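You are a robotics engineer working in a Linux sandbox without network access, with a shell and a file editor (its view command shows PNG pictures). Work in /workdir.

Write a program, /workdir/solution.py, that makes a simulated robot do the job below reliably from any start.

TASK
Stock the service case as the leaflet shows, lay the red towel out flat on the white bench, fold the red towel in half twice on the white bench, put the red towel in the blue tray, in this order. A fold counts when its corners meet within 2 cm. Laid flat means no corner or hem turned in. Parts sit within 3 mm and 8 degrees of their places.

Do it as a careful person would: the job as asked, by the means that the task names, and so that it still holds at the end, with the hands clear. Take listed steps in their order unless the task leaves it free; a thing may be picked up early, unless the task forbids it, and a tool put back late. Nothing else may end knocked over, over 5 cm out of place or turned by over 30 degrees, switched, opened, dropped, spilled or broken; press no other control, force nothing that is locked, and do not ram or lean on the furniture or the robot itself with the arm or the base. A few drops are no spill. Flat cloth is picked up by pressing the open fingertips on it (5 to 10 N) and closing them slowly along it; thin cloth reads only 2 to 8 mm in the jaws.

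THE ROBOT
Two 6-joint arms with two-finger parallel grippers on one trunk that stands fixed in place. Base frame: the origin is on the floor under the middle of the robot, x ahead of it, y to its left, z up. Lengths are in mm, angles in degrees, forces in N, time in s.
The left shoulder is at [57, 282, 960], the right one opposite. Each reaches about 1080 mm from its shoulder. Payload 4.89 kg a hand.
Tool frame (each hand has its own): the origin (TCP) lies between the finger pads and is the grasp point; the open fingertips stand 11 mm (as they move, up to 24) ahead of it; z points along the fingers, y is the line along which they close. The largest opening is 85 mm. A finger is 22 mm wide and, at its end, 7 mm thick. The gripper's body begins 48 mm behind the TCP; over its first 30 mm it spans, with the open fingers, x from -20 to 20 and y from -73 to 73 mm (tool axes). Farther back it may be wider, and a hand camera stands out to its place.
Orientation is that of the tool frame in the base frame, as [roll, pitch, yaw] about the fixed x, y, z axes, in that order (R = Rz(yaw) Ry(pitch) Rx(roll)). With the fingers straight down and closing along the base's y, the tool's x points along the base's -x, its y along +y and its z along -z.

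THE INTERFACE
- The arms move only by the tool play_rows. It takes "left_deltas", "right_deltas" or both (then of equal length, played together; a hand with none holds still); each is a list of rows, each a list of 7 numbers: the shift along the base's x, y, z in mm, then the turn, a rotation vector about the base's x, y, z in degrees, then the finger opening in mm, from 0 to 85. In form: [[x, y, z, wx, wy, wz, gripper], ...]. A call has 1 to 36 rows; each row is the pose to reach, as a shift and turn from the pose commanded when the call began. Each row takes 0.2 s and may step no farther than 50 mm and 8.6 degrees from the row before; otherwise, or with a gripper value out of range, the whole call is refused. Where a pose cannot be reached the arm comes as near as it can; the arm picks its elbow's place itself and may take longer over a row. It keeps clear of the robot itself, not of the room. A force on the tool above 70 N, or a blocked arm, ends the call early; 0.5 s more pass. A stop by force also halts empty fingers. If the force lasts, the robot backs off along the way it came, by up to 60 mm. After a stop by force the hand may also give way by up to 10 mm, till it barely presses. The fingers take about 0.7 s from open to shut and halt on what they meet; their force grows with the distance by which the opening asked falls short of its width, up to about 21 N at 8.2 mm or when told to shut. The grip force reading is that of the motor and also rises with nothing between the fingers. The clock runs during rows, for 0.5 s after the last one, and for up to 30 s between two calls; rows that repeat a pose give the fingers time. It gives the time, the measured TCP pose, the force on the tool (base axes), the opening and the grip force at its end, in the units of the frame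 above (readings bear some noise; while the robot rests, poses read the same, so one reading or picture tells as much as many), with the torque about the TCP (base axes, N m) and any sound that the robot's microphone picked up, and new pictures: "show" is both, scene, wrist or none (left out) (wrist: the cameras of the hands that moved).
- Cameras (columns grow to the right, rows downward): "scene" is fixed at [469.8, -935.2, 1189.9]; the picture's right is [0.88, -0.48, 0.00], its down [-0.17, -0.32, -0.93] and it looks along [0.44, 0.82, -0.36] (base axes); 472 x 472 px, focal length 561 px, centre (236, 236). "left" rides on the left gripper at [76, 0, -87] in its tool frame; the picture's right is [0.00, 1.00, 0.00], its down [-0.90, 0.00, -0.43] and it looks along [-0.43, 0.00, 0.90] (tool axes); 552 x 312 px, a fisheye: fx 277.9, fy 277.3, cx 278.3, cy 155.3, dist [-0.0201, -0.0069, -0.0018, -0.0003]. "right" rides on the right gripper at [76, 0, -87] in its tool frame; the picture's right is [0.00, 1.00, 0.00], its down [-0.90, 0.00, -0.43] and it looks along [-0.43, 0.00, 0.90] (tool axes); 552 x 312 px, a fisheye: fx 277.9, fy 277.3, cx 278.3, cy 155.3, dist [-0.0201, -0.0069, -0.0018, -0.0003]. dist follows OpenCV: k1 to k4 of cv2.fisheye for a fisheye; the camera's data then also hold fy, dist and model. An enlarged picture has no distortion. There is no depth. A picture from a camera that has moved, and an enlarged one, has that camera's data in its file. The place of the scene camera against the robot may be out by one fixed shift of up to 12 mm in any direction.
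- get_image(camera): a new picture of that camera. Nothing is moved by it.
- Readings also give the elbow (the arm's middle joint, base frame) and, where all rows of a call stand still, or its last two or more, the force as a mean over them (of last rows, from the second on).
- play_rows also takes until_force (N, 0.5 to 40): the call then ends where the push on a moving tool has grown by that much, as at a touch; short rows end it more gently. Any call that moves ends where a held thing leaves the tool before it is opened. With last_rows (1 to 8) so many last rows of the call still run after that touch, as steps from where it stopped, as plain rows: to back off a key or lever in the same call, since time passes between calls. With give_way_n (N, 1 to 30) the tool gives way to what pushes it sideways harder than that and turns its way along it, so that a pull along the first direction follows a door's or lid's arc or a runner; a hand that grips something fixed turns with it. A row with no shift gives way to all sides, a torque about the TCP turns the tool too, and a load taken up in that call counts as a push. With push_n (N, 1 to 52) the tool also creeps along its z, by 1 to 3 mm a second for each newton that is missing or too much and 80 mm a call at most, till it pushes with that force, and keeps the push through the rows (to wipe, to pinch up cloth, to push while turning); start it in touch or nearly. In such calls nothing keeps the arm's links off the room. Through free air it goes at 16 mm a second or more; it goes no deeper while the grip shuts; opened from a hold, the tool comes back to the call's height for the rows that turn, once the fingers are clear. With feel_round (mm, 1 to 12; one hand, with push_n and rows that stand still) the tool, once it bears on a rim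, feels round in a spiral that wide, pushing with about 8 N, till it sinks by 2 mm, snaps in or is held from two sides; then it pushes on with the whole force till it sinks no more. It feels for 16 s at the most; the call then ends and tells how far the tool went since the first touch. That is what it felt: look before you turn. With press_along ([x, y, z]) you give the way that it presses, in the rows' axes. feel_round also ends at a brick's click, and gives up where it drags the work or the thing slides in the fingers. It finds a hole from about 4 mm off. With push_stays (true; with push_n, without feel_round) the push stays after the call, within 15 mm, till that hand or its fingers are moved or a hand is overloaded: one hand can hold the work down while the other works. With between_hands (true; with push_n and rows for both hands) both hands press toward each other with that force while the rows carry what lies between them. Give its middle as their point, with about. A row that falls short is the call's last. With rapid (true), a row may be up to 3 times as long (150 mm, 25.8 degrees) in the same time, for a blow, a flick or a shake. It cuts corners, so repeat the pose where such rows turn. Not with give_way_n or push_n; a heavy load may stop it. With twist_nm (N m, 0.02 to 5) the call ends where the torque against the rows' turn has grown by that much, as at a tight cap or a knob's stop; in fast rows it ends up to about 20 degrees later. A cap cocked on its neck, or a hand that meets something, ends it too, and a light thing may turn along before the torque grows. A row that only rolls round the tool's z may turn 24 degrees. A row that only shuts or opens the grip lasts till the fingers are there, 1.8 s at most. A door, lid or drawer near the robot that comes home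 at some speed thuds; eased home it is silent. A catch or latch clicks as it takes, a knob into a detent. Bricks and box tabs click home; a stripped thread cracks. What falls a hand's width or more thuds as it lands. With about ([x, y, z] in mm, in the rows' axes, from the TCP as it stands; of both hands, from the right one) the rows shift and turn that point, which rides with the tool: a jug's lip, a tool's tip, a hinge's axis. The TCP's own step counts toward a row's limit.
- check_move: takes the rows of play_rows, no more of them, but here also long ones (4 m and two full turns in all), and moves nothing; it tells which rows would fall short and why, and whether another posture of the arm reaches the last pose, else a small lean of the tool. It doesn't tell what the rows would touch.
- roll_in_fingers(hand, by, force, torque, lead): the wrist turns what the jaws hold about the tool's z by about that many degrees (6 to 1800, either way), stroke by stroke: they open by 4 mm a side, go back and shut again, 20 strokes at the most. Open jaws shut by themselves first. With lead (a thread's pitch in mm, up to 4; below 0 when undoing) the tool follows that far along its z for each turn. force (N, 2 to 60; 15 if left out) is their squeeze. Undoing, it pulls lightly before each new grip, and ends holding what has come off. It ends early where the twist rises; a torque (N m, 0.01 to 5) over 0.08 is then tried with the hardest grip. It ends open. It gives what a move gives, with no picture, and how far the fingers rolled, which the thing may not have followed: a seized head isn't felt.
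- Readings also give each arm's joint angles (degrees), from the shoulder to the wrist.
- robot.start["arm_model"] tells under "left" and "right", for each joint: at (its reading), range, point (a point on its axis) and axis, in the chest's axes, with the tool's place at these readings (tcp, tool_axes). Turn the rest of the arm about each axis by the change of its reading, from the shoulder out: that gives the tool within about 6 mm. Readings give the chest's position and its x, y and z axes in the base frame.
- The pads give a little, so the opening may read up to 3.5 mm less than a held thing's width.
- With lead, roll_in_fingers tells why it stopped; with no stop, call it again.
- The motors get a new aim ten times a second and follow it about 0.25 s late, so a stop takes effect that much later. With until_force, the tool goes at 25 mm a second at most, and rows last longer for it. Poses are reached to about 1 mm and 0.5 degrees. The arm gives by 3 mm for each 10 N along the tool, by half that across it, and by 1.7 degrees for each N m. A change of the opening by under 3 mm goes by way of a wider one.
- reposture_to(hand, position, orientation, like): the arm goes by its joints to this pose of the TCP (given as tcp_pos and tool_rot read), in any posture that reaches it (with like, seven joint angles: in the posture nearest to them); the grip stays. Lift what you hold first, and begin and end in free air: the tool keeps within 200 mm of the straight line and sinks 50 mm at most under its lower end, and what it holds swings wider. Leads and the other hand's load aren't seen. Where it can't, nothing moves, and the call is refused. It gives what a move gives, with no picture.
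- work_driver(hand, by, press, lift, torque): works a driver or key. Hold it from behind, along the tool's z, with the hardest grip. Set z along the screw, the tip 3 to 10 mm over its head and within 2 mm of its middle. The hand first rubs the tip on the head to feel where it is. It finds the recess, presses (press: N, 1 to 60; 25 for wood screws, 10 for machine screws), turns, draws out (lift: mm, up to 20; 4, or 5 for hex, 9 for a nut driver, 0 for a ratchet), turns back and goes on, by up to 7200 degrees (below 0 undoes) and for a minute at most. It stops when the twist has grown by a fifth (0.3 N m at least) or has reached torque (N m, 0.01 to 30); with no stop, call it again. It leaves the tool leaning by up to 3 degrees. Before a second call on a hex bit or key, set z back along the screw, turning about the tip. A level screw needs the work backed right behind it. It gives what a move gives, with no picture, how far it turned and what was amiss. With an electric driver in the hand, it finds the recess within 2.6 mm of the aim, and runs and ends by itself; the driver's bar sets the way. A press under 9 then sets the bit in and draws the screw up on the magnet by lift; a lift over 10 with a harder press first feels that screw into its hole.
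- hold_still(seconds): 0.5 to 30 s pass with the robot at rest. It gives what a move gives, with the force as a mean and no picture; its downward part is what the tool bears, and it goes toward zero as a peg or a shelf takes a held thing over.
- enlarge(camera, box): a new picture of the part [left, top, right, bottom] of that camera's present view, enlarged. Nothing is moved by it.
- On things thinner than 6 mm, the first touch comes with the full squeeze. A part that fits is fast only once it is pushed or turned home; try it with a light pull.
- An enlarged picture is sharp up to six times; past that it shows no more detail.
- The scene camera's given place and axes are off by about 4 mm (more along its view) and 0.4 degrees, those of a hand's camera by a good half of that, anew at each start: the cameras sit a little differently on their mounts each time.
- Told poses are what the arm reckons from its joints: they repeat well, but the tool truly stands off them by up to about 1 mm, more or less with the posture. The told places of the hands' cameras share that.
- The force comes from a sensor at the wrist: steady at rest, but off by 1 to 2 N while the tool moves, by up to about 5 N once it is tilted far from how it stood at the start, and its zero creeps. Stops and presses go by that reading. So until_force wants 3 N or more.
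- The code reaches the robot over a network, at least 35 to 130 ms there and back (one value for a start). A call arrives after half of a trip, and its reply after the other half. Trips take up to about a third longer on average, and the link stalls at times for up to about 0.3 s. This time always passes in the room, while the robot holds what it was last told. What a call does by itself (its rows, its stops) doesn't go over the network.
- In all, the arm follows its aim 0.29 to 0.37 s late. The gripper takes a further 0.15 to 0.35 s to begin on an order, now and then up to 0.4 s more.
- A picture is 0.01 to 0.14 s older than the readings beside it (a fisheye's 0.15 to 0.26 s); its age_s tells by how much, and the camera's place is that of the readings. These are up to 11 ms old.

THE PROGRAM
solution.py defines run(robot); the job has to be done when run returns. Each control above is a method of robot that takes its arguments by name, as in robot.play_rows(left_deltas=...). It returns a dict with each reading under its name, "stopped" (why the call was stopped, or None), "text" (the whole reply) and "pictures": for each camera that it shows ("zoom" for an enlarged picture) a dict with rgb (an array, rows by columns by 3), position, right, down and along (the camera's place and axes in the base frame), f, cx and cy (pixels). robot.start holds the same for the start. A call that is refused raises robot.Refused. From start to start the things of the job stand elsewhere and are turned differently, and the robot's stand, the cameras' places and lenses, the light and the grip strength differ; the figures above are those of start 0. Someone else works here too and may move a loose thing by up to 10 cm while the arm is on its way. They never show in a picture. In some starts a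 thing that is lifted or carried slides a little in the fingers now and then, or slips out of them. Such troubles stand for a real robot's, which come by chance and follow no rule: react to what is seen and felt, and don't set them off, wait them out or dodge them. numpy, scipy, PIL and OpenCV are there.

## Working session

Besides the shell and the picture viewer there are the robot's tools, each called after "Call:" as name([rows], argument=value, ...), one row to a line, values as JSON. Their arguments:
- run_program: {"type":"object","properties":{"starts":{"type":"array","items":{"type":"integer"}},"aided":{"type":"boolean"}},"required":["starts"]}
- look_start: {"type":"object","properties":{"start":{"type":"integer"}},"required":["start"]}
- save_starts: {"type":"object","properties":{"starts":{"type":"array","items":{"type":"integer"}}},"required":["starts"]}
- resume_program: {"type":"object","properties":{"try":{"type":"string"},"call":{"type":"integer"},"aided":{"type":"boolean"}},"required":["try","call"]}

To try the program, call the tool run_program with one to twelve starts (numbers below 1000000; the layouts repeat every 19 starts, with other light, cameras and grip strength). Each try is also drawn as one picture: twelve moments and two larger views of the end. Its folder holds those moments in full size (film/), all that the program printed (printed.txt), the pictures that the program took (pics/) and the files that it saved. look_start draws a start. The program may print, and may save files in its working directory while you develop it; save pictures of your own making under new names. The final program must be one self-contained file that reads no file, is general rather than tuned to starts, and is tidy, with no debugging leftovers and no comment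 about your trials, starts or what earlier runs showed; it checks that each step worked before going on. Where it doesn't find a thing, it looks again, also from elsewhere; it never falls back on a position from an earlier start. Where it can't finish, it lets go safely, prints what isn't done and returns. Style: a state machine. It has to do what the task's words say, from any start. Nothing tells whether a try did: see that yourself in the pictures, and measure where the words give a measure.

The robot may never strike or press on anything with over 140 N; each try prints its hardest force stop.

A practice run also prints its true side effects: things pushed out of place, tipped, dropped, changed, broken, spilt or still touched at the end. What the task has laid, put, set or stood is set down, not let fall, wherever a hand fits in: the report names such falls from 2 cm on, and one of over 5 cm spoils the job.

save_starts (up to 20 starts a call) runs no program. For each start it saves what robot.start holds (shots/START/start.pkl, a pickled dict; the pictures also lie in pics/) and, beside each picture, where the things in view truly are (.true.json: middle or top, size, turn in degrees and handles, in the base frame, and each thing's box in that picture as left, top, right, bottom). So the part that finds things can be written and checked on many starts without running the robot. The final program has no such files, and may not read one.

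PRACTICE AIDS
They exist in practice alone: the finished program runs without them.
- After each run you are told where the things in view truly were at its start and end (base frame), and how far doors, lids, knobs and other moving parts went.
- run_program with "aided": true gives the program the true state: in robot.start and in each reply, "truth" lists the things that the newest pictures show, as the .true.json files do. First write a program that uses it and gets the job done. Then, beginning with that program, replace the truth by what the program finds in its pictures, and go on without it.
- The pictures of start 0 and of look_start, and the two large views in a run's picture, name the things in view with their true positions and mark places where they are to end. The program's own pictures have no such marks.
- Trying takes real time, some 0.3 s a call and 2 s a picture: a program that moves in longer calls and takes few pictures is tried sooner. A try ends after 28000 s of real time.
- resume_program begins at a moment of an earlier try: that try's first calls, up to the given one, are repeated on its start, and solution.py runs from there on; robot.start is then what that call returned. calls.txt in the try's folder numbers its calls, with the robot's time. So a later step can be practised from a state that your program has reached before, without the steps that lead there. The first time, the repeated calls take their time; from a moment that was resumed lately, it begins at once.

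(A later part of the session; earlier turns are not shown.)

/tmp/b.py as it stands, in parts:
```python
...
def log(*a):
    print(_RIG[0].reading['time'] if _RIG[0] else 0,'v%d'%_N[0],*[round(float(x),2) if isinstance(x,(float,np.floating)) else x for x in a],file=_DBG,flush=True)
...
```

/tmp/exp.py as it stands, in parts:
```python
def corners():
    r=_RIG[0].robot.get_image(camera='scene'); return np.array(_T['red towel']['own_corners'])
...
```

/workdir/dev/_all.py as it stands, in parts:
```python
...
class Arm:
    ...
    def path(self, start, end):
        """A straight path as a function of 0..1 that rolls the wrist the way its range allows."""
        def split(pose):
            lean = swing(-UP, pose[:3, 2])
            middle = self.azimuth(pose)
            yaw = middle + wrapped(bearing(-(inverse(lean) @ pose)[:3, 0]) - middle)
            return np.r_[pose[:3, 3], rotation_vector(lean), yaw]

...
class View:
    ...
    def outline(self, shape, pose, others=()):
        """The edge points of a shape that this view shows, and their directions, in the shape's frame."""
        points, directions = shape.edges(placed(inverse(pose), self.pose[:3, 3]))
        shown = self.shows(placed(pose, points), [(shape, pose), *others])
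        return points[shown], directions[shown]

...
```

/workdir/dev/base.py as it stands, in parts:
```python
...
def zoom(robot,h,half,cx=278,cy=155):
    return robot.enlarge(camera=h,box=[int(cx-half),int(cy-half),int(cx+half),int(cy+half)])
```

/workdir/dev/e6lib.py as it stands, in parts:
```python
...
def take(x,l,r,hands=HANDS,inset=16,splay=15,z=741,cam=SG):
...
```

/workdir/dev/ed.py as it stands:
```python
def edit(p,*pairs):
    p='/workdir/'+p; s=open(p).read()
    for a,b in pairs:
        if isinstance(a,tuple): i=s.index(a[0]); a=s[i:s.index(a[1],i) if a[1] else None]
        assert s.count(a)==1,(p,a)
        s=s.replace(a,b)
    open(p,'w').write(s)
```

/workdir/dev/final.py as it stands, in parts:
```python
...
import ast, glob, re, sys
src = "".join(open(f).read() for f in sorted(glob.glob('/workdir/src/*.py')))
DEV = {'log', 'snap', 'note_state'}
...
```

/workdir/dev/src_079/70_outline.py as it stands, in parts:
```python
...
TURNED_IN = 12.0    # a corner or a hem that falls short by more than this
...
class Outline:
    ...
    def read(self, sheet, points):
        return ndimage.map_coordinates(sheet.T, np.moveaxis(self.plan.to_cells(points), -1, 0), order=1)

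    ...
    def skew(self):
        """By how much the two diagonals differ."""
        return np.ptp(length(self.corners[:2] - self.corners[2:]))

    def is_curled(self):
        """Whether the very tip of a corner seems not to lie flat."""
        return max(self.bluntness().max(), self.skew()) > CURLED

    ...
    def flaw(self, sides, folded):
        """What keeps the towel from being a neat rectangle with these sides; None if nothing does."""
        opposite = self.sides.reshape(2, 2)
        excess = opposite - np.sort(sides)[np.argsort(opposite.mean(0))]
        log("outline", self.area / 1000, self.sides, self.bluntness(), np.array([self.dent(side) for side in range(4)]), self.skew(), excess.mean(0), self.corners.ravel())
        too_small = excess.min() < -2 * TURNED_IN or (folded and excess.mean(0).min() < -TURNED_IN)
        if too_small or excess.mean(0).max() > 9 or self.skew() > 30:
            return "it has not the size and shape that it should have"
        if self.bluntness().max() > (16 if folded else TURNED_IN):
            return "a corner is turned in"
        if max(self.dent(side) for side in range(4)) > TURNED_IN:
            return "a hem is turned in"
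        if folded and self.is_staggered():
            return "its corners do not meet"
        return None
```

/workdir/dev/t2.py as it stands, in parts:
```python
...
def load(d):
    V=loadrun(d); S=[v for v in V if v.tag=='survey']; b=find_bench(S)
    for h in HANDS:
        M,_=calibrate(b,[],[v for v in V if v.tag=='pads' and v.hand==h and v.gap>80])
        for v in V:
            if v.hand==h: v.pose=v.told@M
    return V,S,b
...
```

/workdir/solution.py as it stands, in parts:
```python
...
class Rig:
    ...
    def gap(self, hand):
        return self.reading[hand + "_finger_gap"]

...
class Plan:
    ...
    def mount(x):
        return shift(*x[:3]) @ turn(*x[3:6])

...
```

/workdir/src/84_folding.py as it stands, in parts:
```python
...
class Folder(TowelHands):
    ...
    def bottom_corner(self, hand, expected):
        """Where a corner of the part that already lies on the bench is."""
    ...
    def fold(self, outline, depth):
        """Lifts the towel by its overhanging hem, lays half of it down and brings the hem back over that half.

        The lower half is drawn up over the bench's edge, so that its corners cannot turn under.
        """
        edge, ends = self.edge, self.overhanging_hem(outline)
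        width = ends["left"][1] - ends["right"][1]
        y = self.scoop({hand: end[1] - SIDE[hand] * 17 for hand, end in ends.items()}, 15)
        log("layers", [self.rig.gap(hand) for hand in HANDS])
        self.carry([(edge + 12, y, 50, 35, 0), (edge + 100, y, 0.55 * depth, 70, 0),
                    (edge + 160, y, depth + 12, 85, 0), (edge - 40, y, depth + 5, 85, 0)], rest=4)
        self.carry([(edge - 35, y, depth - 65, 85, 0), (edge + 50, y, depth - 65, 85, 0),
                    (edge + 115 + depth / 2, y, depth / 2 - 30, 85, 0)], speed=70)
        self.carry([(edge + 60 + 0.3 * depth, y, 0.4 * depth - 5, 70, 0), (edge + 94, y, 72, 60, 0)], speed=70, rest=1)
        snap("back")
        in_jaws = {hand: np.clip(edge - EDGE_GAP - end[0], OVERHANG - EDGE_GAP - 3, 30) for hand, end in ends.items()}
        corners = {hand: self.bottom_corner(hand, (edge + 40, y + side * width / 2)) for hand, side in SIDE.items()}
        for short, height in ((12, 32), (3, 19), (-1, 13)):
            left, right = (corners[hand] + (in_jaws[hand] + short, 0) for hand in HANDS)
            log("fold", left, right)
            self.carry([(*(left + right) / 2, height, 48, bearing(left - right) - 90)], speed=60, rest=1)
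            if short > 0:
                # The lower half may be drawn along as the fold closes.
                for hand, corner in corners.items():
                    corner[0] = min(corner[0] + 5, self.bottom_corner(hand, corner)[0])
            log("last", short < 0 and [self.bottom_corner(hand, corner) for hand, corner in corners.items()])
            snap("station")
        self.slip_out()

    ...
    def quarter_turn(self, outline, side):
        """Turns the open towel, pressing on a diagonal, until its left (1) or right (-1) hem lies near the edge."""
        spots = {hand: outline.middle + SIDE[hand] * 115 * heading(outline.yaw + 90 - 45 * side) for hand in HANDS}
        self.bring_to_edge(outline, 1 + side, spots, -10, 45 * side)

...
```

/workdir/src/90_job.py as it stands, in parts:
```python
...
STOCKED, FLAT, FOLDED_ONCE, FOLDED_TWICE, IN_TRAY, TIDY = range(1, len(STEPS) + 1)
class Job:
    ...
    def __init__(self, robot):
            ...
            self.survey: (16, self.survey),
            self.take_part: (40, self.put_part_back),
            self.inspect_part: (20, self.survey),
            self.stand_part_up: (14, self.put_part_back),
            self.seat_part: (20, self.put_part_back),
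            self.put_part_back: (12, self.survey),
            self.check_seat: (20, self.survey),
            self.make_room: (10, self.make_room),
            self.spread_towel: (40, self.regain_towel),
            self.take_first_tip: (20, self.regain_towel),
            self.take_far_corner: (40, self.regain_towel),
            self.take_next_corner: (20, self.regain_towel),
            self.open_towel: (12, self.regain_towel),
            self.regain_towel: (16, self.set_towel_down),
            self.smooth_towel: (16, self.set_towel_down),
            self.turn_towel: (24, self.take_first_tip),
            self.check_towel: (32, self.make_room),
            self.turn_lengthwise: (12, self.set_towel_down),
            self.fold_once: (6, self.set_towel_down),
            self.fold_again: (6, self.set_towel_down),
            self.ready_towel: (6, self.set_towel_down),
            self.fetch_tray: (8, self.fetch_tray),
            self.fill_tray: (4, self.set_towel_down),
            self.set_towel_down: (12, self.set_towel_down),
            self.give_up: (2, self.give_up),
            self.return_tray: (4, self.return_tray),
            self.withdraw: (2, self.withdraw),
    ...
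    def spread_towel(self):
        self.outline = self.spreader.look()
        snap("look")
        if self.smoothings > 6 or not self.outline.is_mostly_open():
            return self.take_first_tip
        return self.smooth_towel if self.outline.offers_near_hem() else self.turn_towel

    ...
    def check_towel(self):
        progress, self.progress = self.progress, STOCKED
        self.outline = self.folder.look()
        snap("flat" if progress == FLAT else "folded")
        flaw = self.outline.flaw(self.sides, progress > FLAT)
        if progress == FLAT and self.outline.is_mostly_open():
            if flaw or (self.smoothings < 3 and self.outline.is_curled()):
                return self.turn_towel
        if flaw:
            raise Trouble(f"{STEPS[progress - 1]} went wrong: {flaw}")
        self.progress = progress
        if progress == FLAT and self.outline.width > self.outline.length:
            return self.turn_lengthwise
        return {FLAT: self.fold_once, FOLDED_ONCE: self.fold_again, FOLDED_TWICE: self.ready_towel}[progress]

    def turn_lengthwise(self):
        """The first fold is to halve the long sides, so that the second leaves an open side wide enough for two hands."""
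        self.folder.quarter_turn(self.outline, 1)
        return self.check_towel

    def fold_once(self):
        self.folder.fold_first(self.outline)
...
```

View /workdir/v/m.png

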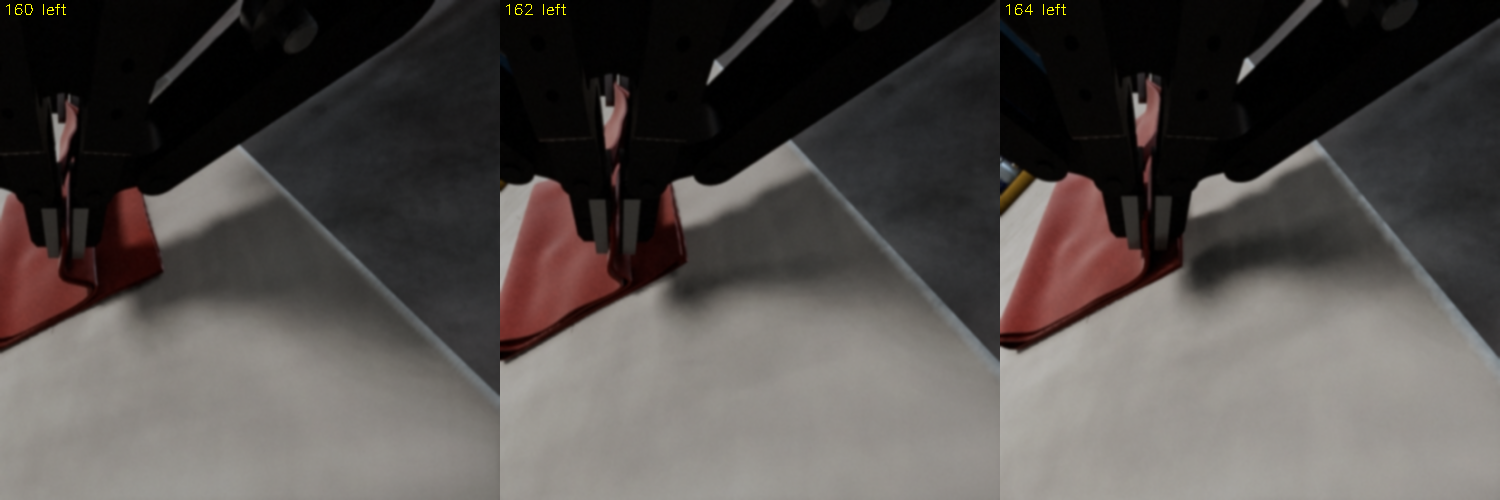

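```bash
cd /workdir && cat > /tmp/e.py <<'E'
exec(open('dev/ed.py').read())
edit('src/84_folding.py',
('''            log("last", short < 0 and [self.bottom_corner(hand, corner) for hand, corner in corners.items()])
''',''),
('# The lower half may be drawn along as the fold closes.','# The lower half may shift as the fold closes.'))
edit('src/70_outline.py',
('''        too_small = excess.min() < -2 * TURNED_IN or (folded and excess.mean(0).min() < -TURNED_IN)
        if too_small or excess.mean(0).max() > 9 or self.skew() > 30:
''','''        rucked = folded and max(-excess.mean(0).min(), np.ptp(opposite, axis=0).max()) > TURNED_IN
        if rucked or excess.min() < -2 * TURNED_IN or excess.mean(0).max() > 9 or self.skew() > 30:
'''))
edit('src/90_job.py',
('''            self.turn_lengthwise: (12, self.set_towel_down),
''',''),
('''        if progress == FLAT and self.outline.width > self.outline.length:
            return self.turn_lengthwise
''',''),
('''    def turn_lengthwise(self):
        """The first fold is to halve the long sides, so that the second leaves an open side wide enough for two hands."""
        self.folder.quarter_turn(self.outline, 1)
        return self.check_towel

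''',''),
('''            if flaw or (self.smoothings < 3 and self.outline.is_curled()):
''','''            # The first fold has to halve the long sides, for the second to leave an open side that two hands can take.
            crosswise = self.outline.width > self.outline.length
            if flaw or crosswise or (self.smoothings < 3 and self.outline.is_curled()):
'''),
('self.smoothings > 6','self.smoothings > 10'),
('self.spread_towel: (40,','self.spread_towel: (60,'),
('self.smooth_towel: (16,','self.smooth_towel: (24,'),
('self.turn_towel: (24,','self.turn_towel: (32,'),
('self.check_towel: (32,','self.check_towel: (40,'))
E
python3 /tmp/e.py; for r in 069 070 071 075 083 087; do for d in runs/${r}_*; do [ -f $d/log.txt ] && echo -n "$(grep -oE 'STATE (take_first|smooth|turn_t|turn_l|fold_once)' $d/log.txt | sed 's/STATE take_first/P/;s/STATE smooth/s/;s/STATE turn_t/t/;s/STATE turn_l/l/;s/STATE fold_once/F/' | tr -d '\n') "; done; echo; done
```

```text
PsF PsF PstPPstP PsF PsF PPsF PsF PPsF PsF PsF 
PsF PsF PsF PsFPsF PsF PstsF PsF PPPsF PsF PsF 
PPsF PslF PslF PsF PPsF PsF PsF PsF PslF PsF 
PststsF PsF PsF PsF PsF PsltsltslF PststsF PPsF PsF PsF PstslF PPsF 
```

```bash
cd /workdir && python3 dev/final.py && python3 dev/names.py solution.py | grep -v ^unused; cp solution.py dev/final_v4.py; rm -rf dev/src_088; cp -r src dev/src_088; wc -l solution.py; grep -nE "log\(|snap\(|note_state" solution.py; awk 'length>125' solution.py | head; diff dev/final_v3.py solution.py
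```

```text
2314 lines; longest 132
once __post_init__
2313 solution.py
        return View(picture, hand, self.pose(hand), self.gap(hand), self.mount[hand], self.mount_error[hand], self.balance[hand])
                found = ((hue - low) % 360 < high - low) & (saturation > least) & (saturation * value > 0.025 + 0.04 * bright)
        ramp = [(foot + z / 2, self.case[1, 3] + y, BENCH_HEIGHT + z) for y in range(-340, 341, 17) for z in range(0, 280, 14)]
        fits = [fit_part(part, resting_guesses(part, posture, spot), views, 20, others) for posture in (np.eye(4), *part.toppled())]
        self.carry([(self.edge + 150, lane, 0.34 * depth, 0, 0), (end - 20, lane, 22, 0, 0), (end, lane, 12, 0, 0)], speed=80)
1559,1560c1559,1560
<         too_small = excess.min() < -2 * TURNED_IN or (folded and excess.mean(0).min() < -TURNED_IN)
<         if too_small or excess.mean(0).max() > 9 or self.skew() > 30:
---
>         rucked = folded and max(-excess.mean(0).min(), np.ptp(opposite, axis=0).max()) > TURNED_IN
>         if rucked or excess.min() < -2 * TURNED_IN or excess.mean(0).max() > 9 or self.skew() > 30:
1857,1860d1856
<     def __init__(self, rig, scene):
<         super().__init__(rig, scene)
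<         self.open_side = 1    # where the corners of the twice folded towel lie: to the left (1) or right (-1)
< 
1939c1935
<                 # The lower half may be drawn along as the fold closes.
---
>                 # The lower half may shift as the fold closes.
1941c1937
<                     corner[0] = min(corner[0], self.bottom_corner(hand, corner)[0])
---
>                     corner[0] = min(corner[0] + 5, self.bottom_corner(hand, corner)[0])
1975,1976c1971
<             self.open_side = SIDE[nearer_hand(outline.middle)]
<             side, end = 1 - self.open_side, (outline.width / 2 - 42) * heading(outline.yaw + 90)
---
>             side, end = 1 - SIDE[nearer_hand(outline.middle)], (outline.width / 2 - 42) * heading(outline.yaw + 90)
1981,1983c1976
<         """Slides the twice folded towel until the longer of its open sides hangs over the edge."""
<         side = 3 if outline.sides[3] > outline.sides[0] else 1 + self.open_side
<         return self.bring_to_edge(outline, side, {nearer_hand(outline.middle): outline.middle})
---
>         return self.bring_to_edge(outline, 3, {nearer_hand(outline.middle): outline.middle}, OVERHANG + 2)
1986,1990c1979
<         """Lays the folded towel in the tray, which stands near. Tells whether it did: not if a layer falls short."""
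<         y = self.scoop({hand: end[1] - SIDE[hand] * 20 for hand, end in self.overhanging_hem(outline).items()}, 15)
<         if any(self.rig.gap(hand) < FOUR_LAYERS for hand in HANDS):
<             self.slip_out()
<             return False
---
>         """Lays the folded towel in the nearby tray, or back in its place if a layer hangs loose. Tells which."""
1992,2000c1981,1992
<         yaw = wrapped(bearing(tray[:3, 1]), 180)
< 
<         def over_tray(ahead, height, pitch):
<             return (*(tray[:2, 3] + ahead * heading(yaw)), height, pitch, yaw)
< 
<         self.carry([(self.edge + 12, y, 50, 35, 0), (self.edge + 70, y, depth + 45, 75, 0),
<                     over_tray(depth / 2 - 5, depth + 45, 75)], rest=3)
<         self.carry([over_tray(depth / 2 - 5, depth - 5, 75), over_tray(5, 0.65 * depth, 60),
<                     over_tray(30 - depth / 2, 0.3 * depth, 50), over_tray(21 - depth / 2, 20, 42)], speed=50)
---
>         y = self.scoop({hand: end[1] - SIDE[hand] * 20 for hand, end in self.overhanging_hem(outline).items()}, 15)
>         self.carry([(self.edge + 12, y, 50, 35, 0), (self.edge + 70, y, depth + 45, 75, 0)], rest=3)
>         whole = all(self.rig.gap(hand) > FOUR_LAYERS for hand in HANDS)
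>         middle, yaw = (tray[:2, 3], wrapped(bearing(tray[:3, 1]), 180)) if whole else (outline.middle, 0)
> 
>         def station(ahead, height, pitch):
>             return (*(middle + ahead * heading(yaw)), height, pitch, yaw)
> 
>         self.carry([station(70, depth + 45, 75)], rest=3)
>         # The far end lands at the far wall, so that the last bit of the way draws the layers straight.
>         self.carry([station(70, depth - 8, 75), station(88, depth - 12, 75), station(80, depth - 26, 75),
>                     station(30, 0.58 * depth, 60), station(-25, 0.3 * depth, 48), station(-52, 20, 42)], speed=50)
2002c1994
<         return True
---
>         return whole
2102c2094
<             self.spread_towel: (40, self.regain_towel),
---
>             self.spread_towel: (60, self.regain_towel),
2108,2110c2100,2102
<             self.smooth_towel: (16, self.set_towel_down),
<             self.turn_towel: (24, self.take_first_tip),
<             self.check_towel: (32, self.make_room),
---
>             self.smooth_towel: (24, self.set_towel_down),
>             self.turn_towel: (32, self.take_first_tip),
>             self.check_towel: (40, self.make_room),
2199c2191
<         if self.smoothings > 6 or not self.outline.is_mostly_open():
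---
>         if self.smoothings > 10 or not self.outline.is_mostly_open():
2256c2248,2250
<             if flaw or (self.smoothings < 3 and self.outline.is_curled()):
---
>             # The first fold has to halve the long sides, for the second to leave an open side that two hands can take.
>             crosswise = self.outline.width > self.outline.length
>             if flaw or crosswise or (self.smoothings < 3 and self.outline.is_curled()):
2285c2279
<             print("fill_tray: a layer of the folded towel falls short")
---
>             print("fill_tray: a layer of the folded towel was not in the fingers")
```

```bash
cd /workdir && cat > /tmp/e.py <<'E'
exec(open('dev/ed.py').read())
import glob
def anyf(a,b):
    f=[f for f in glob.glob('src/*.py') if a in open(f).read()]; assert len(f)==1,a
    edit(f[0],(a,b))
anyf('''self.gap(hand), self.mount[hand], self.mount_error[hand], self.balance[hand])''','''self.gap(hand),
                    self.mount[hand], self.mount_error[hand], self.balance[hand])''')
anyf('''found = ((hue - low) % 360 < high - low) & (saturation > least) & (saturation * value > 0.025 + 0.04 * bright)''','''found = (((hue - low) % 360 < high - low) & (saturation > least)
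                         & (saturation * value > 0.025 + 0.04 * bright))''')
anyf('''BENCH_HEIGHT + z) for y in range(-340''','''BENCH_HEIGHT + z)
                for y in range(-340''')
anyf('''views, 20, others) for posture in''','''views, 20, others)
                for posture in''')
anyf('''(end - 20, lane, 22, 0, 0), (end, lane, 12, 0, 0)], speed=80)''','''(end - 20, lane, 22, 0, 0),
                    (end, lane, 12, 0, 0)], speed=80)''')
E
python3 /tmp/e.py; python3 dev/final.py; python3 -c "
import ast
print(ast.dump(ast.parse(open('solution.py').read()))==ast.dump(ast.parse(open('dev/final_v4.py').read())))"; cp solution.py dev/final_v4.py; rm -rf dev/src_088; cp -r src dev/src_088
```

```text
2319 lines; longest 125
True
```

Call:
run_program(starts=[171,172,173,174,175,176,177,178,179,189])

```text
start 171: the program ran to its end; ended at 868 s after 502 calls; force stops 0; side effects: none; picture: runs/088_start171/film.png
truly, at the start (base frame, mm): service case middle [961.0, -314.0, 756.0], turned -79.0 degrees; belt carton middle [800.0, -22.0, 775.0], turned -78.0 degrees; rod oil bottle middle [721.0, -459.0, 778.0], turned 40.0 degrees; swab tube middle [913.0, -152.0, 781.0], turned -69.0 degrees; spare feed motor middle [811.0, -377.0, 769.0], turned -75.0 degrees; grease pot middle [824.0, -121.0, 758.0], turned 66.0 degrees; fuse carton middle [728.0, -394.0, 760.0], turned 48.0 degrees; flanged idler middle [607.0, -190.0, 749.0], turned 99.0 degrees; idler spring middle [670.0, -255.0, 761.0], turned 166.0 degrees; small tape roll middle [728.0, -159.0, 749.0], turned 157.0 degrees; red towel middle [759.0, 352.0, 760.0], its own corners [[718.0, 371.0, 741.0], [713.0, 229.0, 746.0], [801.0, 264.0, 773.0], [848.0, 452.0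, 741.0]], 29% lying open; white bench top [945.0, 50.0, 740.0], turned -90.0 degrees; blue tray top [1090.0, 406.0, 744.0], turned -107.0 degrees; spring stand middle [655.0, -375.0, 749.0], turned 0.0 degrees
truly, at the end (base frame, mm): service case middle [961.0, -314.0, 756.0], turned -79.0 degrees; belt carton middle [995.0, -243.0, 780.0], turned -79.0 degrees; rod oil bottle middle [1007.0, -305.0, 783.0], turned 33.0 degrees; swab tube middle [1018.0, -369.0, 786.0], turned -80.0 degrees; spare feed motor middle [949.0, -252.0, 774.0], turned -71.0 degrees; grease pot middle [961.0, -313.0, 763.0], turned 101.0 degrees; fuse carton middle [972.0, -377.0, 765.0], turned 100.0 degrees; flanged idler middle [903.0, -259.0, 766.0], turned 144.0 degrees; idler spring middle [915.0, -323.0, 766.0], turned 160.0 degrees; small tape roll middle [927.0, -386.0, 766.0], turned 143.0 degrees; red towel middle [1084.0, 410.0, 747.0], its own corners [[1044.0, 510.0, 747.0], [1044.0, 514.0, 745.0], [1042.0, 514.0, 752.0], [1038.0, 512.0, 749.0]], 27% lying open; white bench top [945.0, 50.0, 740.0], turned -90.0 degrees; blue tray top [1088.0, 406.0, 744.0], turned -107.0 degrees; spring stand middle [655.0, -375.0, 749.0], turned 0.0 degrees
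seat_part: stopped in row 9 (right hand): the held thing left the tool; the commanded pose is now the measured one
The job is done.

start 172: the program ran to its end; ended at 952 s after 530 calls; force stops 0; side effects: none; picture: runs/088_start172/film.png
truly, at the start (base frame, mm): service case middle [914.0, -401.0, 756.0], turned 98.0 degrees; belt carton middle [660.0, -487.0, 775.0], turned -102.0 degrees; rod oil bottle middle [696.0, -93.0, 778.0], turned 159.0 degrees; swab tube middle [813.0, -169.0, 781.0], turned -68.0 degrees; spare feed motor middle [883.0, -123.0, 769.0], turned -146.0 degrees; grease pot middle [774.0, -358.0, 758.0], turned -99.0 degrees; fuse carton middle [648.0, -161.0, 760.0], turned 15.0 degrees; flanged idler middle [754.0, -468.0, 749.0], turned -153.0 degrees; idler spring middle [725.0, -166.0, 761.0], turned 46.0 degrees; small tape roll middle [713.0, -272.0, 749.0], turned 177.0 degrees; red towel middle [751.0, 323.0, 760.0], its own corners [[713.0, 338.0, 741.0], [693.0, 201.0, 742.0], [776.0, 234.0, 776.0], [816.0, 439.0, 741.0]], 34% lying open; white bench top [945.0, 50.0, 740.0], turned -90.0 degrees; blue tray top [1107.0, 302.0, 744.0], turned -85.0 degrees; spring stand middle [655.0, -375.0, 749.0], turned 0.0 degrees
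truly, at the end (base frame, mm): service case middle [914.0, -401.0, 756.0], turned 98.0 degrees; belt carton middle [876.0, -472.0, 780.0], turned -81.0 degrees; rod oil bottle middle [867.0, -409.0, 783.0], turned 119.0 degrees; swab tube middle [857.0, -345.0, 786.0], turned -81.0 degrees; spare feed motor middle [924.0, -465.0, 774.0], turned -165.0 degrees; grease pot middle [914.0, -401.0, 763.0], turned -82.0 degrees; fuse carton middle [905.0, -338.0, 765.0], turned 99.0 degrees; flanged idler middle [970.0, -458.0, 766.0], turned -141.0 degrees; idler spring middle [960.0, -394.0, 766.0], turned 162.0 degrees; small tape roll middle [951.0, -331.0, 766.0], turned -145.0 degrees; red towel middle [1098.0, 305.0, 748.0], its own corners [[1019.0, 378.0, 748.0], [1020.0, 383.0, 745.0], [1022.0, 379.0, 763.0], [1029.0, 374.0, 755.0]], 27% lying open; white bench top [945.0, 50.0, 740.0], turned -90.0 degrees; blue tray top [1105.0, 302.0, 744.0], turned -85.0 degrees; spring stand middle [655.0, -375.0, 749.0], turned 0.0 degrees
take_part: the idler spring is not in the fingers
The job is done.

start 173: the program ran to its end; ended at 972 s after 553 calls; force stops 0; side effects: none; picture: runs/088_start173/film.png
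truly, at the start (base frame, mm): service case middle [938.0, -344.0, 756.0], turned -61.0 degrees; belt carton middle [722.0, -295.0, 775.0], turned -151.0 degrees; rod oil bottle middle [694.0, -157.0, 778.0], turned 46.0 degrees; swab tube middle [752.0, -240.0, 781.0], turned -96.0 degrees; spare feed motor middle [642.0, -364.0, 769.0], turned 174.0 degrees; grease pot middle [786.0, -523.0, 758.0], turned 148.0 degrees; fuse carton middle [645.0, -311.0, 760.0], turned -91.0 degrees; flanged idler middle [692.0, -407.0, 749.0], turned 58.0 degrees; idler spring middle [771.0, -437.0, 761.0], turned -177.0 degrees; small tape roll middle [674.0, -537.0, 749.0], turned 51.0 degrees; red towel middle [735.0, 224.0, 761.0], its own corners [[712.0, 249.0, 742.0], [665.0, 132.0, 741.0], [698.0, 138.0, 771.0], [831.0, 353.0, 743.0]], 27% lying open; white bench top [945.0, -50.0, 740.0], turned -90.0 degrees; blue tray top [995.0, 208.0, 744.0], turned -73.0 degrees; spring stand middle [655.0, -475.0, 749.0], turned 0.0 degrees
truly, at the end (base frame, mm): service case middle [938.0, -344.0, 756.0], turned -61.0 degrees; belt carton middle [947.0, -264.0, 780.0], turned 119.0 degrees; rod oil bottle middle [979.0, -320.0, 783.0], turned 30.0 degrees; swab tube middle [1010.0, -376.0, 786.0], turned -151.0 degrees; spare feed motor middle [907.0, -288.0, 774.0], turned -168.0 degrees; grease pot middle [937.0, -344.0, 763.0], turned 120.0 degrees; fuse carton middle [969.0, -399.0, 765.0], turned -61.0 degrees; flanged idler middle [866.0, -311.0, 766.0], turned 66.0 degrees; idler spring middle [897.0, -367.0, 766.0], turned -163.0 degrees; small tape roll middle [929.0, -423.0, 766.0], turned 95.0 degrees; red towel middle [988.0, 208.0, 748.0], its own corners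 [[894.0, 271.0, 746.0], [896.0, 269.0, 749.0], [899.0, 273.0, 745.0], [898.0, 265.0, 745.0]], 26% lying open; white bench top [945.0, -50.0, 740.0], turned -90.0 degrees; blue tray top [995.0, 208.0, 744.0], turned -73.0 degrees; spring stand middle [655.0, -475.0, 749.0], turned 0.0 degrees
survey: not found: idler spring
take_part: the spare feed motor is not in the fingers
The job is done.

start 174: the program ran to its end; ended at 860 s after 500 calls; force stops 0; side effects: none; picture: runs/088_start174/film.png
truly, at the start (base frame, mm): service case middle [913.0, -366.0, 756.0], turned -88.0 degrees; belt carton middle [662.0, -255.0, 775.0], turned -160.0 degrees; rod oil bottle middle [759.0, -505.0, 778.0], turned -152.0 degrees; swab tube middle [774.0, -167.0, 781.0], turned -131.0 degrees; spare feed motor middle [687.0, -145.0, 769.0], turned 1.0 degrees; grease pot middle [765.0, -386.0, 758.0], turned -159.0 degrees; fuse carton middle [858.0, -544.0, 760.0], turned -18.0 degrees; flanged idler middle [640.0, -134.0, 749.0], turned 87.0 degrees; idler spring middle [771.0, -453.0, 761.0], turned -4.0 degrees; small tape roll middle [689.0, -341.0, 749.0], turned -131.0 degrees; red towel middle [745.0, 343.0, 759.0], its own corners [[707.0, 375.0, 741.0], [697.0, 231.0, 741.0], [747.0, 250.0, 771.0], [821.0, 461.0, 741.0]], 30% lying open; white bench top [945.0, -50.0, 740.0], turned -90.0 degrees; blue tray top [1066.0, 171.0, 744.0], turned -103.0 degrees; spring stand middle [655.0, -475.0, 749.0], turned 0.0 degrees
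truly, at the end (base frame, mm): service case middle [913.0, -366.0, 756.0], turned -88.0 degrees; belt carton middle [958.0, -300.0, 780.0], turned -88.0 degrees; rod oil bottle middle [960.0, -364.0, 783.0], turned -166.0 degrees; swab tube middle [962.0, -429.0, 786.0], turned -151.0 degrees; spare feed motor middle [912.0, -301.0, 774.0], turned -10.0 degrees; grease pot middle [913.0, -365.0, 763.0], turned -88.0 degrees; fuse carton middle [915.0, -430.0, 765.0], turned -89.0 degrees; flanged idler middle [864.0, -303.0, 766.0], turned 79.0 degrees; idler spring middle [866.0, -367.0, 766.0], turned 17.0 degrees; small tape roll middle [868.0, -430.0, 766.0], turned -142.0 degrees; red towel middle [1065.0, 172.0, 748.0], its own corners [[1017.0, 269.0, 747.0], [1018.0, 272.0, 745.0], [1016.0, 273.0, 752.0], [1012.0, 270.0, 748.0]], 27% lying open; white bench top [945.0, -50.0, 740.0], turned -90.0 degrees; blue tray top [1070.0, 169.0, 744.0], turned -103.0 degrees; spring stand middle [655.0, -475.0, 749.0], turned 0.0 degrees
survey: not found: idler spring
The job is done.

start 175: the program ran to its end; ended at 830 s after 452 calls; force stops 0; side effects: none; picture: runs/088_start175/film.png
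truly, at the start (base frame, mm): service case middle [973.0, -327.0, 756.0], turned -90.0 degrees; belt carton middle [668.0, -299.0, 775.0], turned -82.0 degrees; rod oil bottle middle [727.0, -502.0, 778.0], turned -81.0 degrees; swab tube middle [809.0, -198.0, 781.0], turned -79.0 degrees; spare feed motor middle [844.0, -319.0, 769.0], turned 168.0 degrees; grease pot middle [812.0, -20.0, 758.0], turned 72.0 degrees; fuse carton middle [708.0, -120.0, 760.0], turned -168.0 degrees; flanged idler middle [741.0, -347.0, 749.0], turned -152.0 degrees; idler spring middle [728.0, 28.0, 761.0], turned 138.0 degrees; small tape roll middle [708.0, -203.0, 749.0], turned 125.0 degrees; red towel middle [744.0, 381.0, 759.0], its own corners [[711.0, 394.0, 741.0], [708.0, 256.0, 748.0], [761.0, 292.0, 772.0], [832.0, 489.0, 741.0]], 27% lying open; white bench top [945.0, 50.0, 740.0], turned -90.0 degrees; blue tray top [990.0, 341.0, 744.0], turned -97.0 degrees; spring stand middle [655.0, -375.0, 749.0], turned 0.0 degrees; blue tray middle [990.0, 341.0, 755.0], turned -97.0 degrees
truly, at the end (base frame, mm): service case middle [973.0, -327.0, 756.0], turned -90.0 degrees; belt carton middle [1021.0, -263.0, 780.0], turned -91.0 degrees; rod oil bottle middle [1019.0, -327.0, 783.0], turned -81.0 degrees; swab tube middle [1019.0, -391.0, 786.0], turned -91.0 degrees; spare feed motor middle [973.0, -262.0, 774.0], turned 176.0 degrees; grease pot middle [973.0, -327.0, 763.0], turned 90.0 degrees; fuse carton middle [972.0, -391.0, 765.0], turned 89.0 degrees; flanged idler middle [926.0, -262.0, 766.0], turned -159.0 degrees; idler spring middle [925.0, -327.0, 766.0], turned 119.0 degrees; small tape roll middle [925.0, -390.0, 766.0], turned 98.0 degrees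; red towel middle [985.0, 345.0, 748.0], its own corners [[924.0, 439.0, 747.0], [922.0, 436.0, 745.0], [927.0, 435.0, 756.0], [924.0, 437.0, 755.0]], 26% lying open; white bench top [945.0, 50.0, 740.0], turned -90.0 degrees; blue tray top [992.0, 340.0, 744.0], turned -97.0 degrees; spring stand middle [655.0, -375.0, 749.0], turned 0.0 degrees
The job is done.

start 176: the program ran to its end; ended at 2801 s after 1258 calls; force stops 0; side effects: none; picture: runs/088_start176/film.png
truly, at the start (base frame, mm): service case middle [927.0, -224.0, 756.0], turned 4.0 degrees; belt carton middle [738.0, -247.0, 775.0], turned -77.0 degrees; rod oil bottle middle [764.0, -6.0, 778.0], turned -99.0 degrees; swab tube middle [741.0, -93.0, 781.0], turned -95.0 degrees; spare feed motor middle [729.0, 106.0, 769.0], turned 139.0 degrees; grease pot middle [930.0, -44.0, 758.0], turned 55.0 degrees; fuse carton middle [670.0, -86.0, 760.0], turned 8.0 degrees; flanged idler middle [654.0, -216.0, 749.0], turned 178.0 degrees; idler spring middle [818.0, -359.0, 761.0], turned 37.0 degrees; small tape roll middle [700.0, -362.0, 749.0], turned 107.0 degrees; red towel middle [752.0, 443.0, 758.0], its own corners [[726.0, 466.0, 741.0], [698.0, 340.0, 741.0], [761.0, 384.0, 756.0], [822.0, 563.0, 741.0]], 28% lying open; white bench top [945.0, 150.0, 740.0], turned -90.0 degrees; blue tray top [1109.0, 449.0, 744.0], turned -84.0 degrees; spring stand middle [655.0, -275.0, 749.0], turned 0.0 degrees
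truly, at the end (base frame, mm): service case middle [927.0, -224.0, 756.0], turned 4.0 degrees; belt carton middle [859.0, -181.0, 780.0], turned 4.0 degrees; rod oil bottle middle [923.0, -176.0, 783.0], turned -113.0 degrees; swab tube middle [988.0, -172.0, 786.0], turned -94.0 degrees; spare feed motor middle [863.0, -227.0, 774.0], turned -166.0 degrees; grease pot middle [926.0, -223.0, 763.0], turned 4.0 degrees; fuse carton middle [990.0, -219.0, 765.0], turned 4.0 degrees; flanged idler middle [866.0, -275.0, 766.0], turned 122.0 degrees; idler spring middle [929.0, -270.0, 766.0], turned 6.0 degrees; small tape roll middle [993.0, -266.0, 766.0], turned 177.0 degrees; red towel middle [1101.0, 449.0, 748.0], its own corners [[1019.0, 527.0, 748.0], [1037.0, 513.0, 747.0], [1025.0, 522.0, 760.0], [1026.0, 524.0, 760.0]], 26% lying open; white bench top [945.0, 150.0, 740.0], turned -90.0 degrees; blue tray top [1108.0, 449.0, 744.0], turned -83.0 degrees; spring stand middle [655.0, -275.0, 749.0], turned 0.0 degrees
take_first_tip: the pinch caught too little cloth
take_first_tip: the pinch caught too little cloth
take_far_corner: the pinch caught too little cloth
check_towel: the first fold went wrong: it has not the size and shape that it should have
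take_far_corner: the pinch caught too little cloth
The job is done.

start 177: the program ran to its end; ended at 979 s after 519 calls; force stops 0; side effects: none; picture: runs/088_start177/film.png
truly, at the start (base frame, mm): service case middle [967.0, -349.0, 756.0], turned 90.0 degrees; belt carton middle [715.0, -457.0, 775.0], turned -79.0 degrees; rod oil bottle middle [829.0, -471.0, 778.0], turned -118.0 degrees; swab tube middle [885.0, -149.0, 781.0], turned -75.0 degrees; spare feed motor middle [662.0, -487.0, 769.0], turned -104.0 degrees; grease pot middle [818.0, -370.0, 758.0], turned -28.0 degrees; fuse carton middle [904.0, -62.0, 760.0], turned 157.0 degrees; flanged idler middle [730.0, -62.0, 749.0], turned -160.0 degrees; idler spring middle [704.0, -318.0, 761.0], turned -51.0 degrees; small tape roll middle [648.0, -237.0, 749.0], turned -89.0 degrees; red towel middle [757.0, 378.0, 760.0], its own corners [[733.0, 397.0, 741.0], [716.0, 263.0, 745.0], [772.0, 313.0, 771.0], [815.0, 507.0, 741.0]], 25% lying open; white bench top [945.0, 50.0, 740.0], turned -90.0 degrees; blue tray top [1097.0, 399.0, 744.0], turned -119.0 degrees; spring stand middle [655.0, -375.0, 749.0], turned 0.0 degrees
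truly, at the end (base frame, mm): service case middle [967.0, -349.0, 756.0], turned 90.0 degrees; belt carton middle [920.0, -413.0, 780.0], turned -90.0 degrees; rod oil bottle middle [920.0, -350.0, 783.0], turned -73.0 degrees; swab tube middle [920.0, -285.0, 786.0], turned -87.0 degrees; spare feed motor middle [967.0, -414.0, 774.0], turned -97.0 degrees; grease pot middle [967.0, -349.0, 763.0], turned -90.0 degrees; fuse carton middle [966.0, -285.0, 765.0], turned 90.0 degrees; flanged idler middle [1014.0, -412.0, 766.0], turned 173.0 degrees; idler spring middle [1015.0, -349.0, 766.0], turned -54.0 degrees; small tape roll middle [1015.0, -285.0, 766.0], turned -86.0 degrees; red towel middle [1096.0, 403.0, 748.0], its own corners [[1084.0, 509.0, 747.0], [1083.0, 509.0, 745.0], [1074.0, 513.0, 749.0], [1070.0, 514.0, 745.0]], 27% lying open; white bench top [945.0, 50.0, 740.0], turned -90.0 degrees; blue tray top [1097.0, 399.0, 744.0], turned -118.0 degrees; spring stand middle [655.0, -375.0, 749.0], turned 0.0 degrees
The job is done.

start 178: the program ran to its end; ended at 988 s after 521 calls; force stops 0; side effects: none; picture: runs/088_start178/film.png
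truly, at the start (base frame, mm): service case middle [930.0, -302.0, 756.0], turned -99.0 degrees; belt carton middle [731.0, -192.0, 775.0], turned 175.0 degrees; rod oil bottle middle [655.0, -300.0, 778.0], turned 163.0 degrees; swab tube middle [795.0, -215.0, 781.0], turned -74.0 degrees; spare feed motor middle [741.0, -379.0, 769.0], turned -127.0 degrees; grease pot middle [745.0, -135.0, 758.0], turned 97.0 degrees; fuse carton middle [746.0, -451.0, 760.0], turned -68.0 degrees; flanged idler middle [770.0, -509.0, 749.0], turned 178.0 degrees; idler spring middle [674.0, -376.0, 761.0], turned 69.0 degrees; small tape roll middle [888.0, -495.0, 749.0], turned -76.0 degrees; red towel middle [752.0, 257.0, 760.0], its own corners [[727.0, 271.0, 741.0], [724.0, 138.0, 741.0], [754.0, 185.0, 769.0], [822.0, 366.0, 741.0]], 25% lying open; white bench top [945.0, -50.0, 740.0], turned -90.0 degrees; blue tray top [1008.0, 332.0, 744.0], turned -112.0 degrees; spring stand middle [655.0, -475.0, 749.0], turned 0.0 degrees
truly, at the end (base frame, mm): service case middle [930.0, -302.0, 756.0], turned -99.0 degrees; belt carton middle [986.0, -246.0, 780.0], turned 81.0 degrees; rod oil bottle middle [976.0, -310.0, 783.0], turned -176.0 degrees; swab tube middle [967.0, -373.0, 786.0], turned -93.0 degrees; spare feed motor middle [940.0, -239.0, 774.0], turned -113.0 degrees; grease pot middle [930.0, -302.0, 763.0], turned 81.0 degrees; fuse carton middle [919.0, -365.0, 765.0], turned -100.0 degrees; flanged idler middle [894.0, -231.0, 766.0], turned -173.0 degrees; idler spring middle [884.0, -294.0, 766.0], turned 82.0 degrees; small tape roll middle [873.0, -357.0, 766.0], turned -90.0 degrees; red towel middle [998.0, 338.0, 748.0], its own corners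 [[961.0, 439.0, 748.0], [963.0, 442.0, 745.0], [966.0, 441.0, 751.0], [962.0, 445.0, 750.0]], 27% lying open; white bench top [945.0, -50.0, 740.0], turned -90.0 degrees; blue tray top [1003.0, 334.0, 744.0], turned -112.0 degrees; spring stand middle [655.0, -475.0, 749.0], turned 0.0 degrees
The job is done.

start 179: the program ran to its end; ended at 979 s after 529 calls; force stops 0; side effects: none; picture: runs/088_start179/film.png
truly, at the start (base frame, mm): service case middle [956.0, -264.0, 756.0], turned 83.0 degrees; belt carton middle [857.0, -3.0, 775.0], turned -86.0 degrees; rod oil bottle middle [663.0, -467.0, 778.0], turned -65.0 degrees; swab tube middle [788.0, -216.0, 781.0], turned -106.0 degrees; spare feed motor middle [798.0, -31.0, 769.0], turned -167.0 degrees; grease pot middle [724.0, -243.0, 758.0], turned 128.0 degrees; fuse carton middle [978.0, -431.0, 760.0], turned 169.0 degrees; flanged idler middle [709.0, -399.0, 749.0], turned 109.0 degrees; idler spring middle [616.0, -469.0, 761.0], turned -134.0 degrees; small tape roll middle [664.0, -83.0, 749.0], turned -78.0 degrees; red towel middle [717.0, 402.0, 759.0], its own corners [[696.0, 431.0, 741.0], [645.0, 311.0, 741.0], [715.0, 321.0, 767.0], [818.0, 500.0, 741.0]], 28% lying open; white bench top [945.0, 50.0, 740.0], turned -90.0 degrees; blue tray top [994.0, 432.0, 744.0], turned -95.0 degrees; spring stand middle [655.0, -375.0, 749.0], turned 0.0 degrees
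truly, at the end (base frame, mm): service case middle [956.0, -264.0, 756.0], turned 83.0 degrees; belt carton middle [902.0, -321.0, 780.0], turned -97.0 degrees; rod oil bottle middle [910.0, -258.0, 783.0], turned -15.0 degrees; swab tube middle [917.0, -195.0, 786.0], turned -108.0 degrees; spare feed motor middle [948.0, -328.0, 774.0], turned 172.0 degrees; grease pot middle [955.0, -264.0, 763.0], turned 82.0 degrees; fuse carton middle [964.0, -201.0, 765.0], turned -97.0 degrees; flanged idler middle [995.0, -333.0, 766.0], turned 113.0 degrees; idler spring middle [1003.0, -269.0, 766.0], turned -111.0 degrees; small tape roll middle [1010.0, -206.0, 766.0], turned -85.0 degrees; red towel middle [987.0, 431.0, 748.0], its own corners [[924.0, 522.0, 747.0], [927.0, 524.0, 745.0], [924.0, 523.0, 751.0], [922.0, 523.0, 748.0]], 26% lying open; white bench top [945.0, 50.0, 740.0], turned -90.0 degrees; blue tray top [993.0, 431.0, 744.0], turned -95.0 degrees; spring stand middle [655.0, -375.0, 749.0], turned 0.0 degrees
The job is done.

start 189: the program ran to its end; ended at 1881 s after 899 calls; force stops 0; side effects: none; picture: runs/088_start189/film.png
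truly, at the start (base frame, mm): service case middle [896.0, -84.0, 756.0], turned 91.0 degrees; belt carton middle [864.0, -272.0, 775.0], turned -15.0 degrees; rod oil bottle middle [962.0, -305.0, 778.0], turned -171.0 degrees; swab tube middle [769.0, -190.0, 781.0], turned -91.0 degrees; spare feed motor middle [775.0, -353.0, 769.0], turned 47.0 degrees; grease pot middle [771.0, -136.0, 758.0], turned -134.0 degrees; fuse carton middle [763.0, -261.0, 760.0], turned -62.0 degrees; flanged idler middle [652.0, -115.0, 749.0], turned 36.0 degrees; idler spring middle [670.0, -16.0, 761.0], turned 138.0 degrees; small tape roll middle [691.0, -220.0, 749.0], turned -59.0 degrees; red towel middle [749.0, 323.0, 762.0], its own corners [[725.0, 361.0, 741.0], [669.0, 236.0, 741.0], [712.0, 235.0, 773.0], [846.0, 418.0, 741.0]], 27% lying open; white bench top [945.0, 50.0, 740.0], turned -90.0 degrees; blue tray top [1003.0, 287.0, 744.0], turned -76.0 degrees; spring stand middle [655.0, -375.0, 749.0], turned 0.0 degrees; blue tray middle [1003.0, 287.0, 755.0], turned -76.0 degrees
truly, at the end (base frame, mm): service case middle [896.0, -84.0, 756.0], turned 91.0 degrees; belt carton middle [850.0, -150.0, 780.0], turned 91.0 degrees; rod oil bottle middle [848.0, -86.0, 783.0], turned -140.0 degrees; swab tube middle [847.0, -21.0, 786.0], turned -126.0 degrees; spare feed motor middle [897.0, -148.0, 774.0], turned 75.0 degrees; grease pot middle [896.0, -85.0, 763.0], turned -89.0 degrees; fuse carton middle [894.0, -20.0, 765.0], turned -89.0 degrees; flanged idler middle [944.0, -148.0, 766.0], turned 20.0 degrees; idler spring middle [942.0, -84.0, 766.0], turned 129.0 degrees; small tape roll middle [942.0, -20.0, 766.0], turned -42.0 degrees; red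 towel middle [998.0, 290.0, 748.0], its own corners [[912.0, 357.0, 748.0], [916.0, 357.0, 745.0], [909.0, 354.0, 752.0], [903.0, 350.0, 753.0]], 26% lying open; white bench top [945.0, 50.0, 740.0], turned -90.0 degrees; blue tray top [1003.0, 287.0, 744.0], turned -76.0 degrees; spring stand middle [655.0, -375.0, 749.0], turned 0.0 degrees
fill_tray: a layer of the folded towel was not in the fingers
take_far_corner: the pinch caught too little cloth
The job is done.
```

```bash
cd /workdir && cat > dev/looks2.py <<'E'
import cv2,glob,numpy as np,sys,json,os
d=glob.glob('/workdir/runs/'+sys.argv[1]+'*')[0]
F=sorted(glob.glob(d+'/pics/*zoom.png'),key=lambda f:int(os.path.basename(f).split('_')[0]))
T={int(l.split()[0]):l.split()[1] for l in open(d+'/calls.txt') if l[0].isdigit()}
ims=[]; last=-9; s=int(sys.argv[2]); t0=float(sys.argv[4]) if len(sys.argv)>4 else 0; t1=float(sys.argv[5]) if len(sys.argv)>5 else 1e9
for f in F:
    j=json.load(open(f[:-3]+'json')); n=int(os.path.basename(f).split('_')[0]); p=np.array(j['position']); p=p*1000 if abs(p).max()<10 else p
    if p[2]>1230 and p[0]<560:
        if n!=last+1 and t0<float(T.get(n,0))<t1:
            im=cv2.imread(f); y0=p[1]-190
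            X,Y=np.meshgrid(np.linspace(1050,550,s*2),np.linspace(y0+250,y0-250,s*2),indexing='ij'); P=np.stack([X,Y,X*0+742],-1)-p
            z=P@j['along']; u=P@j['right']/z*j['f']+j['cx']; v=P@j['down']/z*j['f']+j['cy']
            o=cv2.resize(cv2.remap(im,np.float32(u),np.float32(v),1),(s,s),interpolation=cv2.INTER_AREA); cv2.putText(o,'%d %s'%(n,T.get(n,'')[:-2]),(2,12),0,.4,(255,0,0)); ims.append(o)
        last=n
c=int(sys.argv[3]); ims+=[ims[0]*0]*(-len(ims)%c)
cv2.imwrite('/workdir/v/m.png',np.vstack([np.hstack(ims[i:i+c]) for i in range(0,len(ims),c)])); print(len(ims))
E
python3 dev/looks2.py 088_start176 130 13
```

```text
91
```

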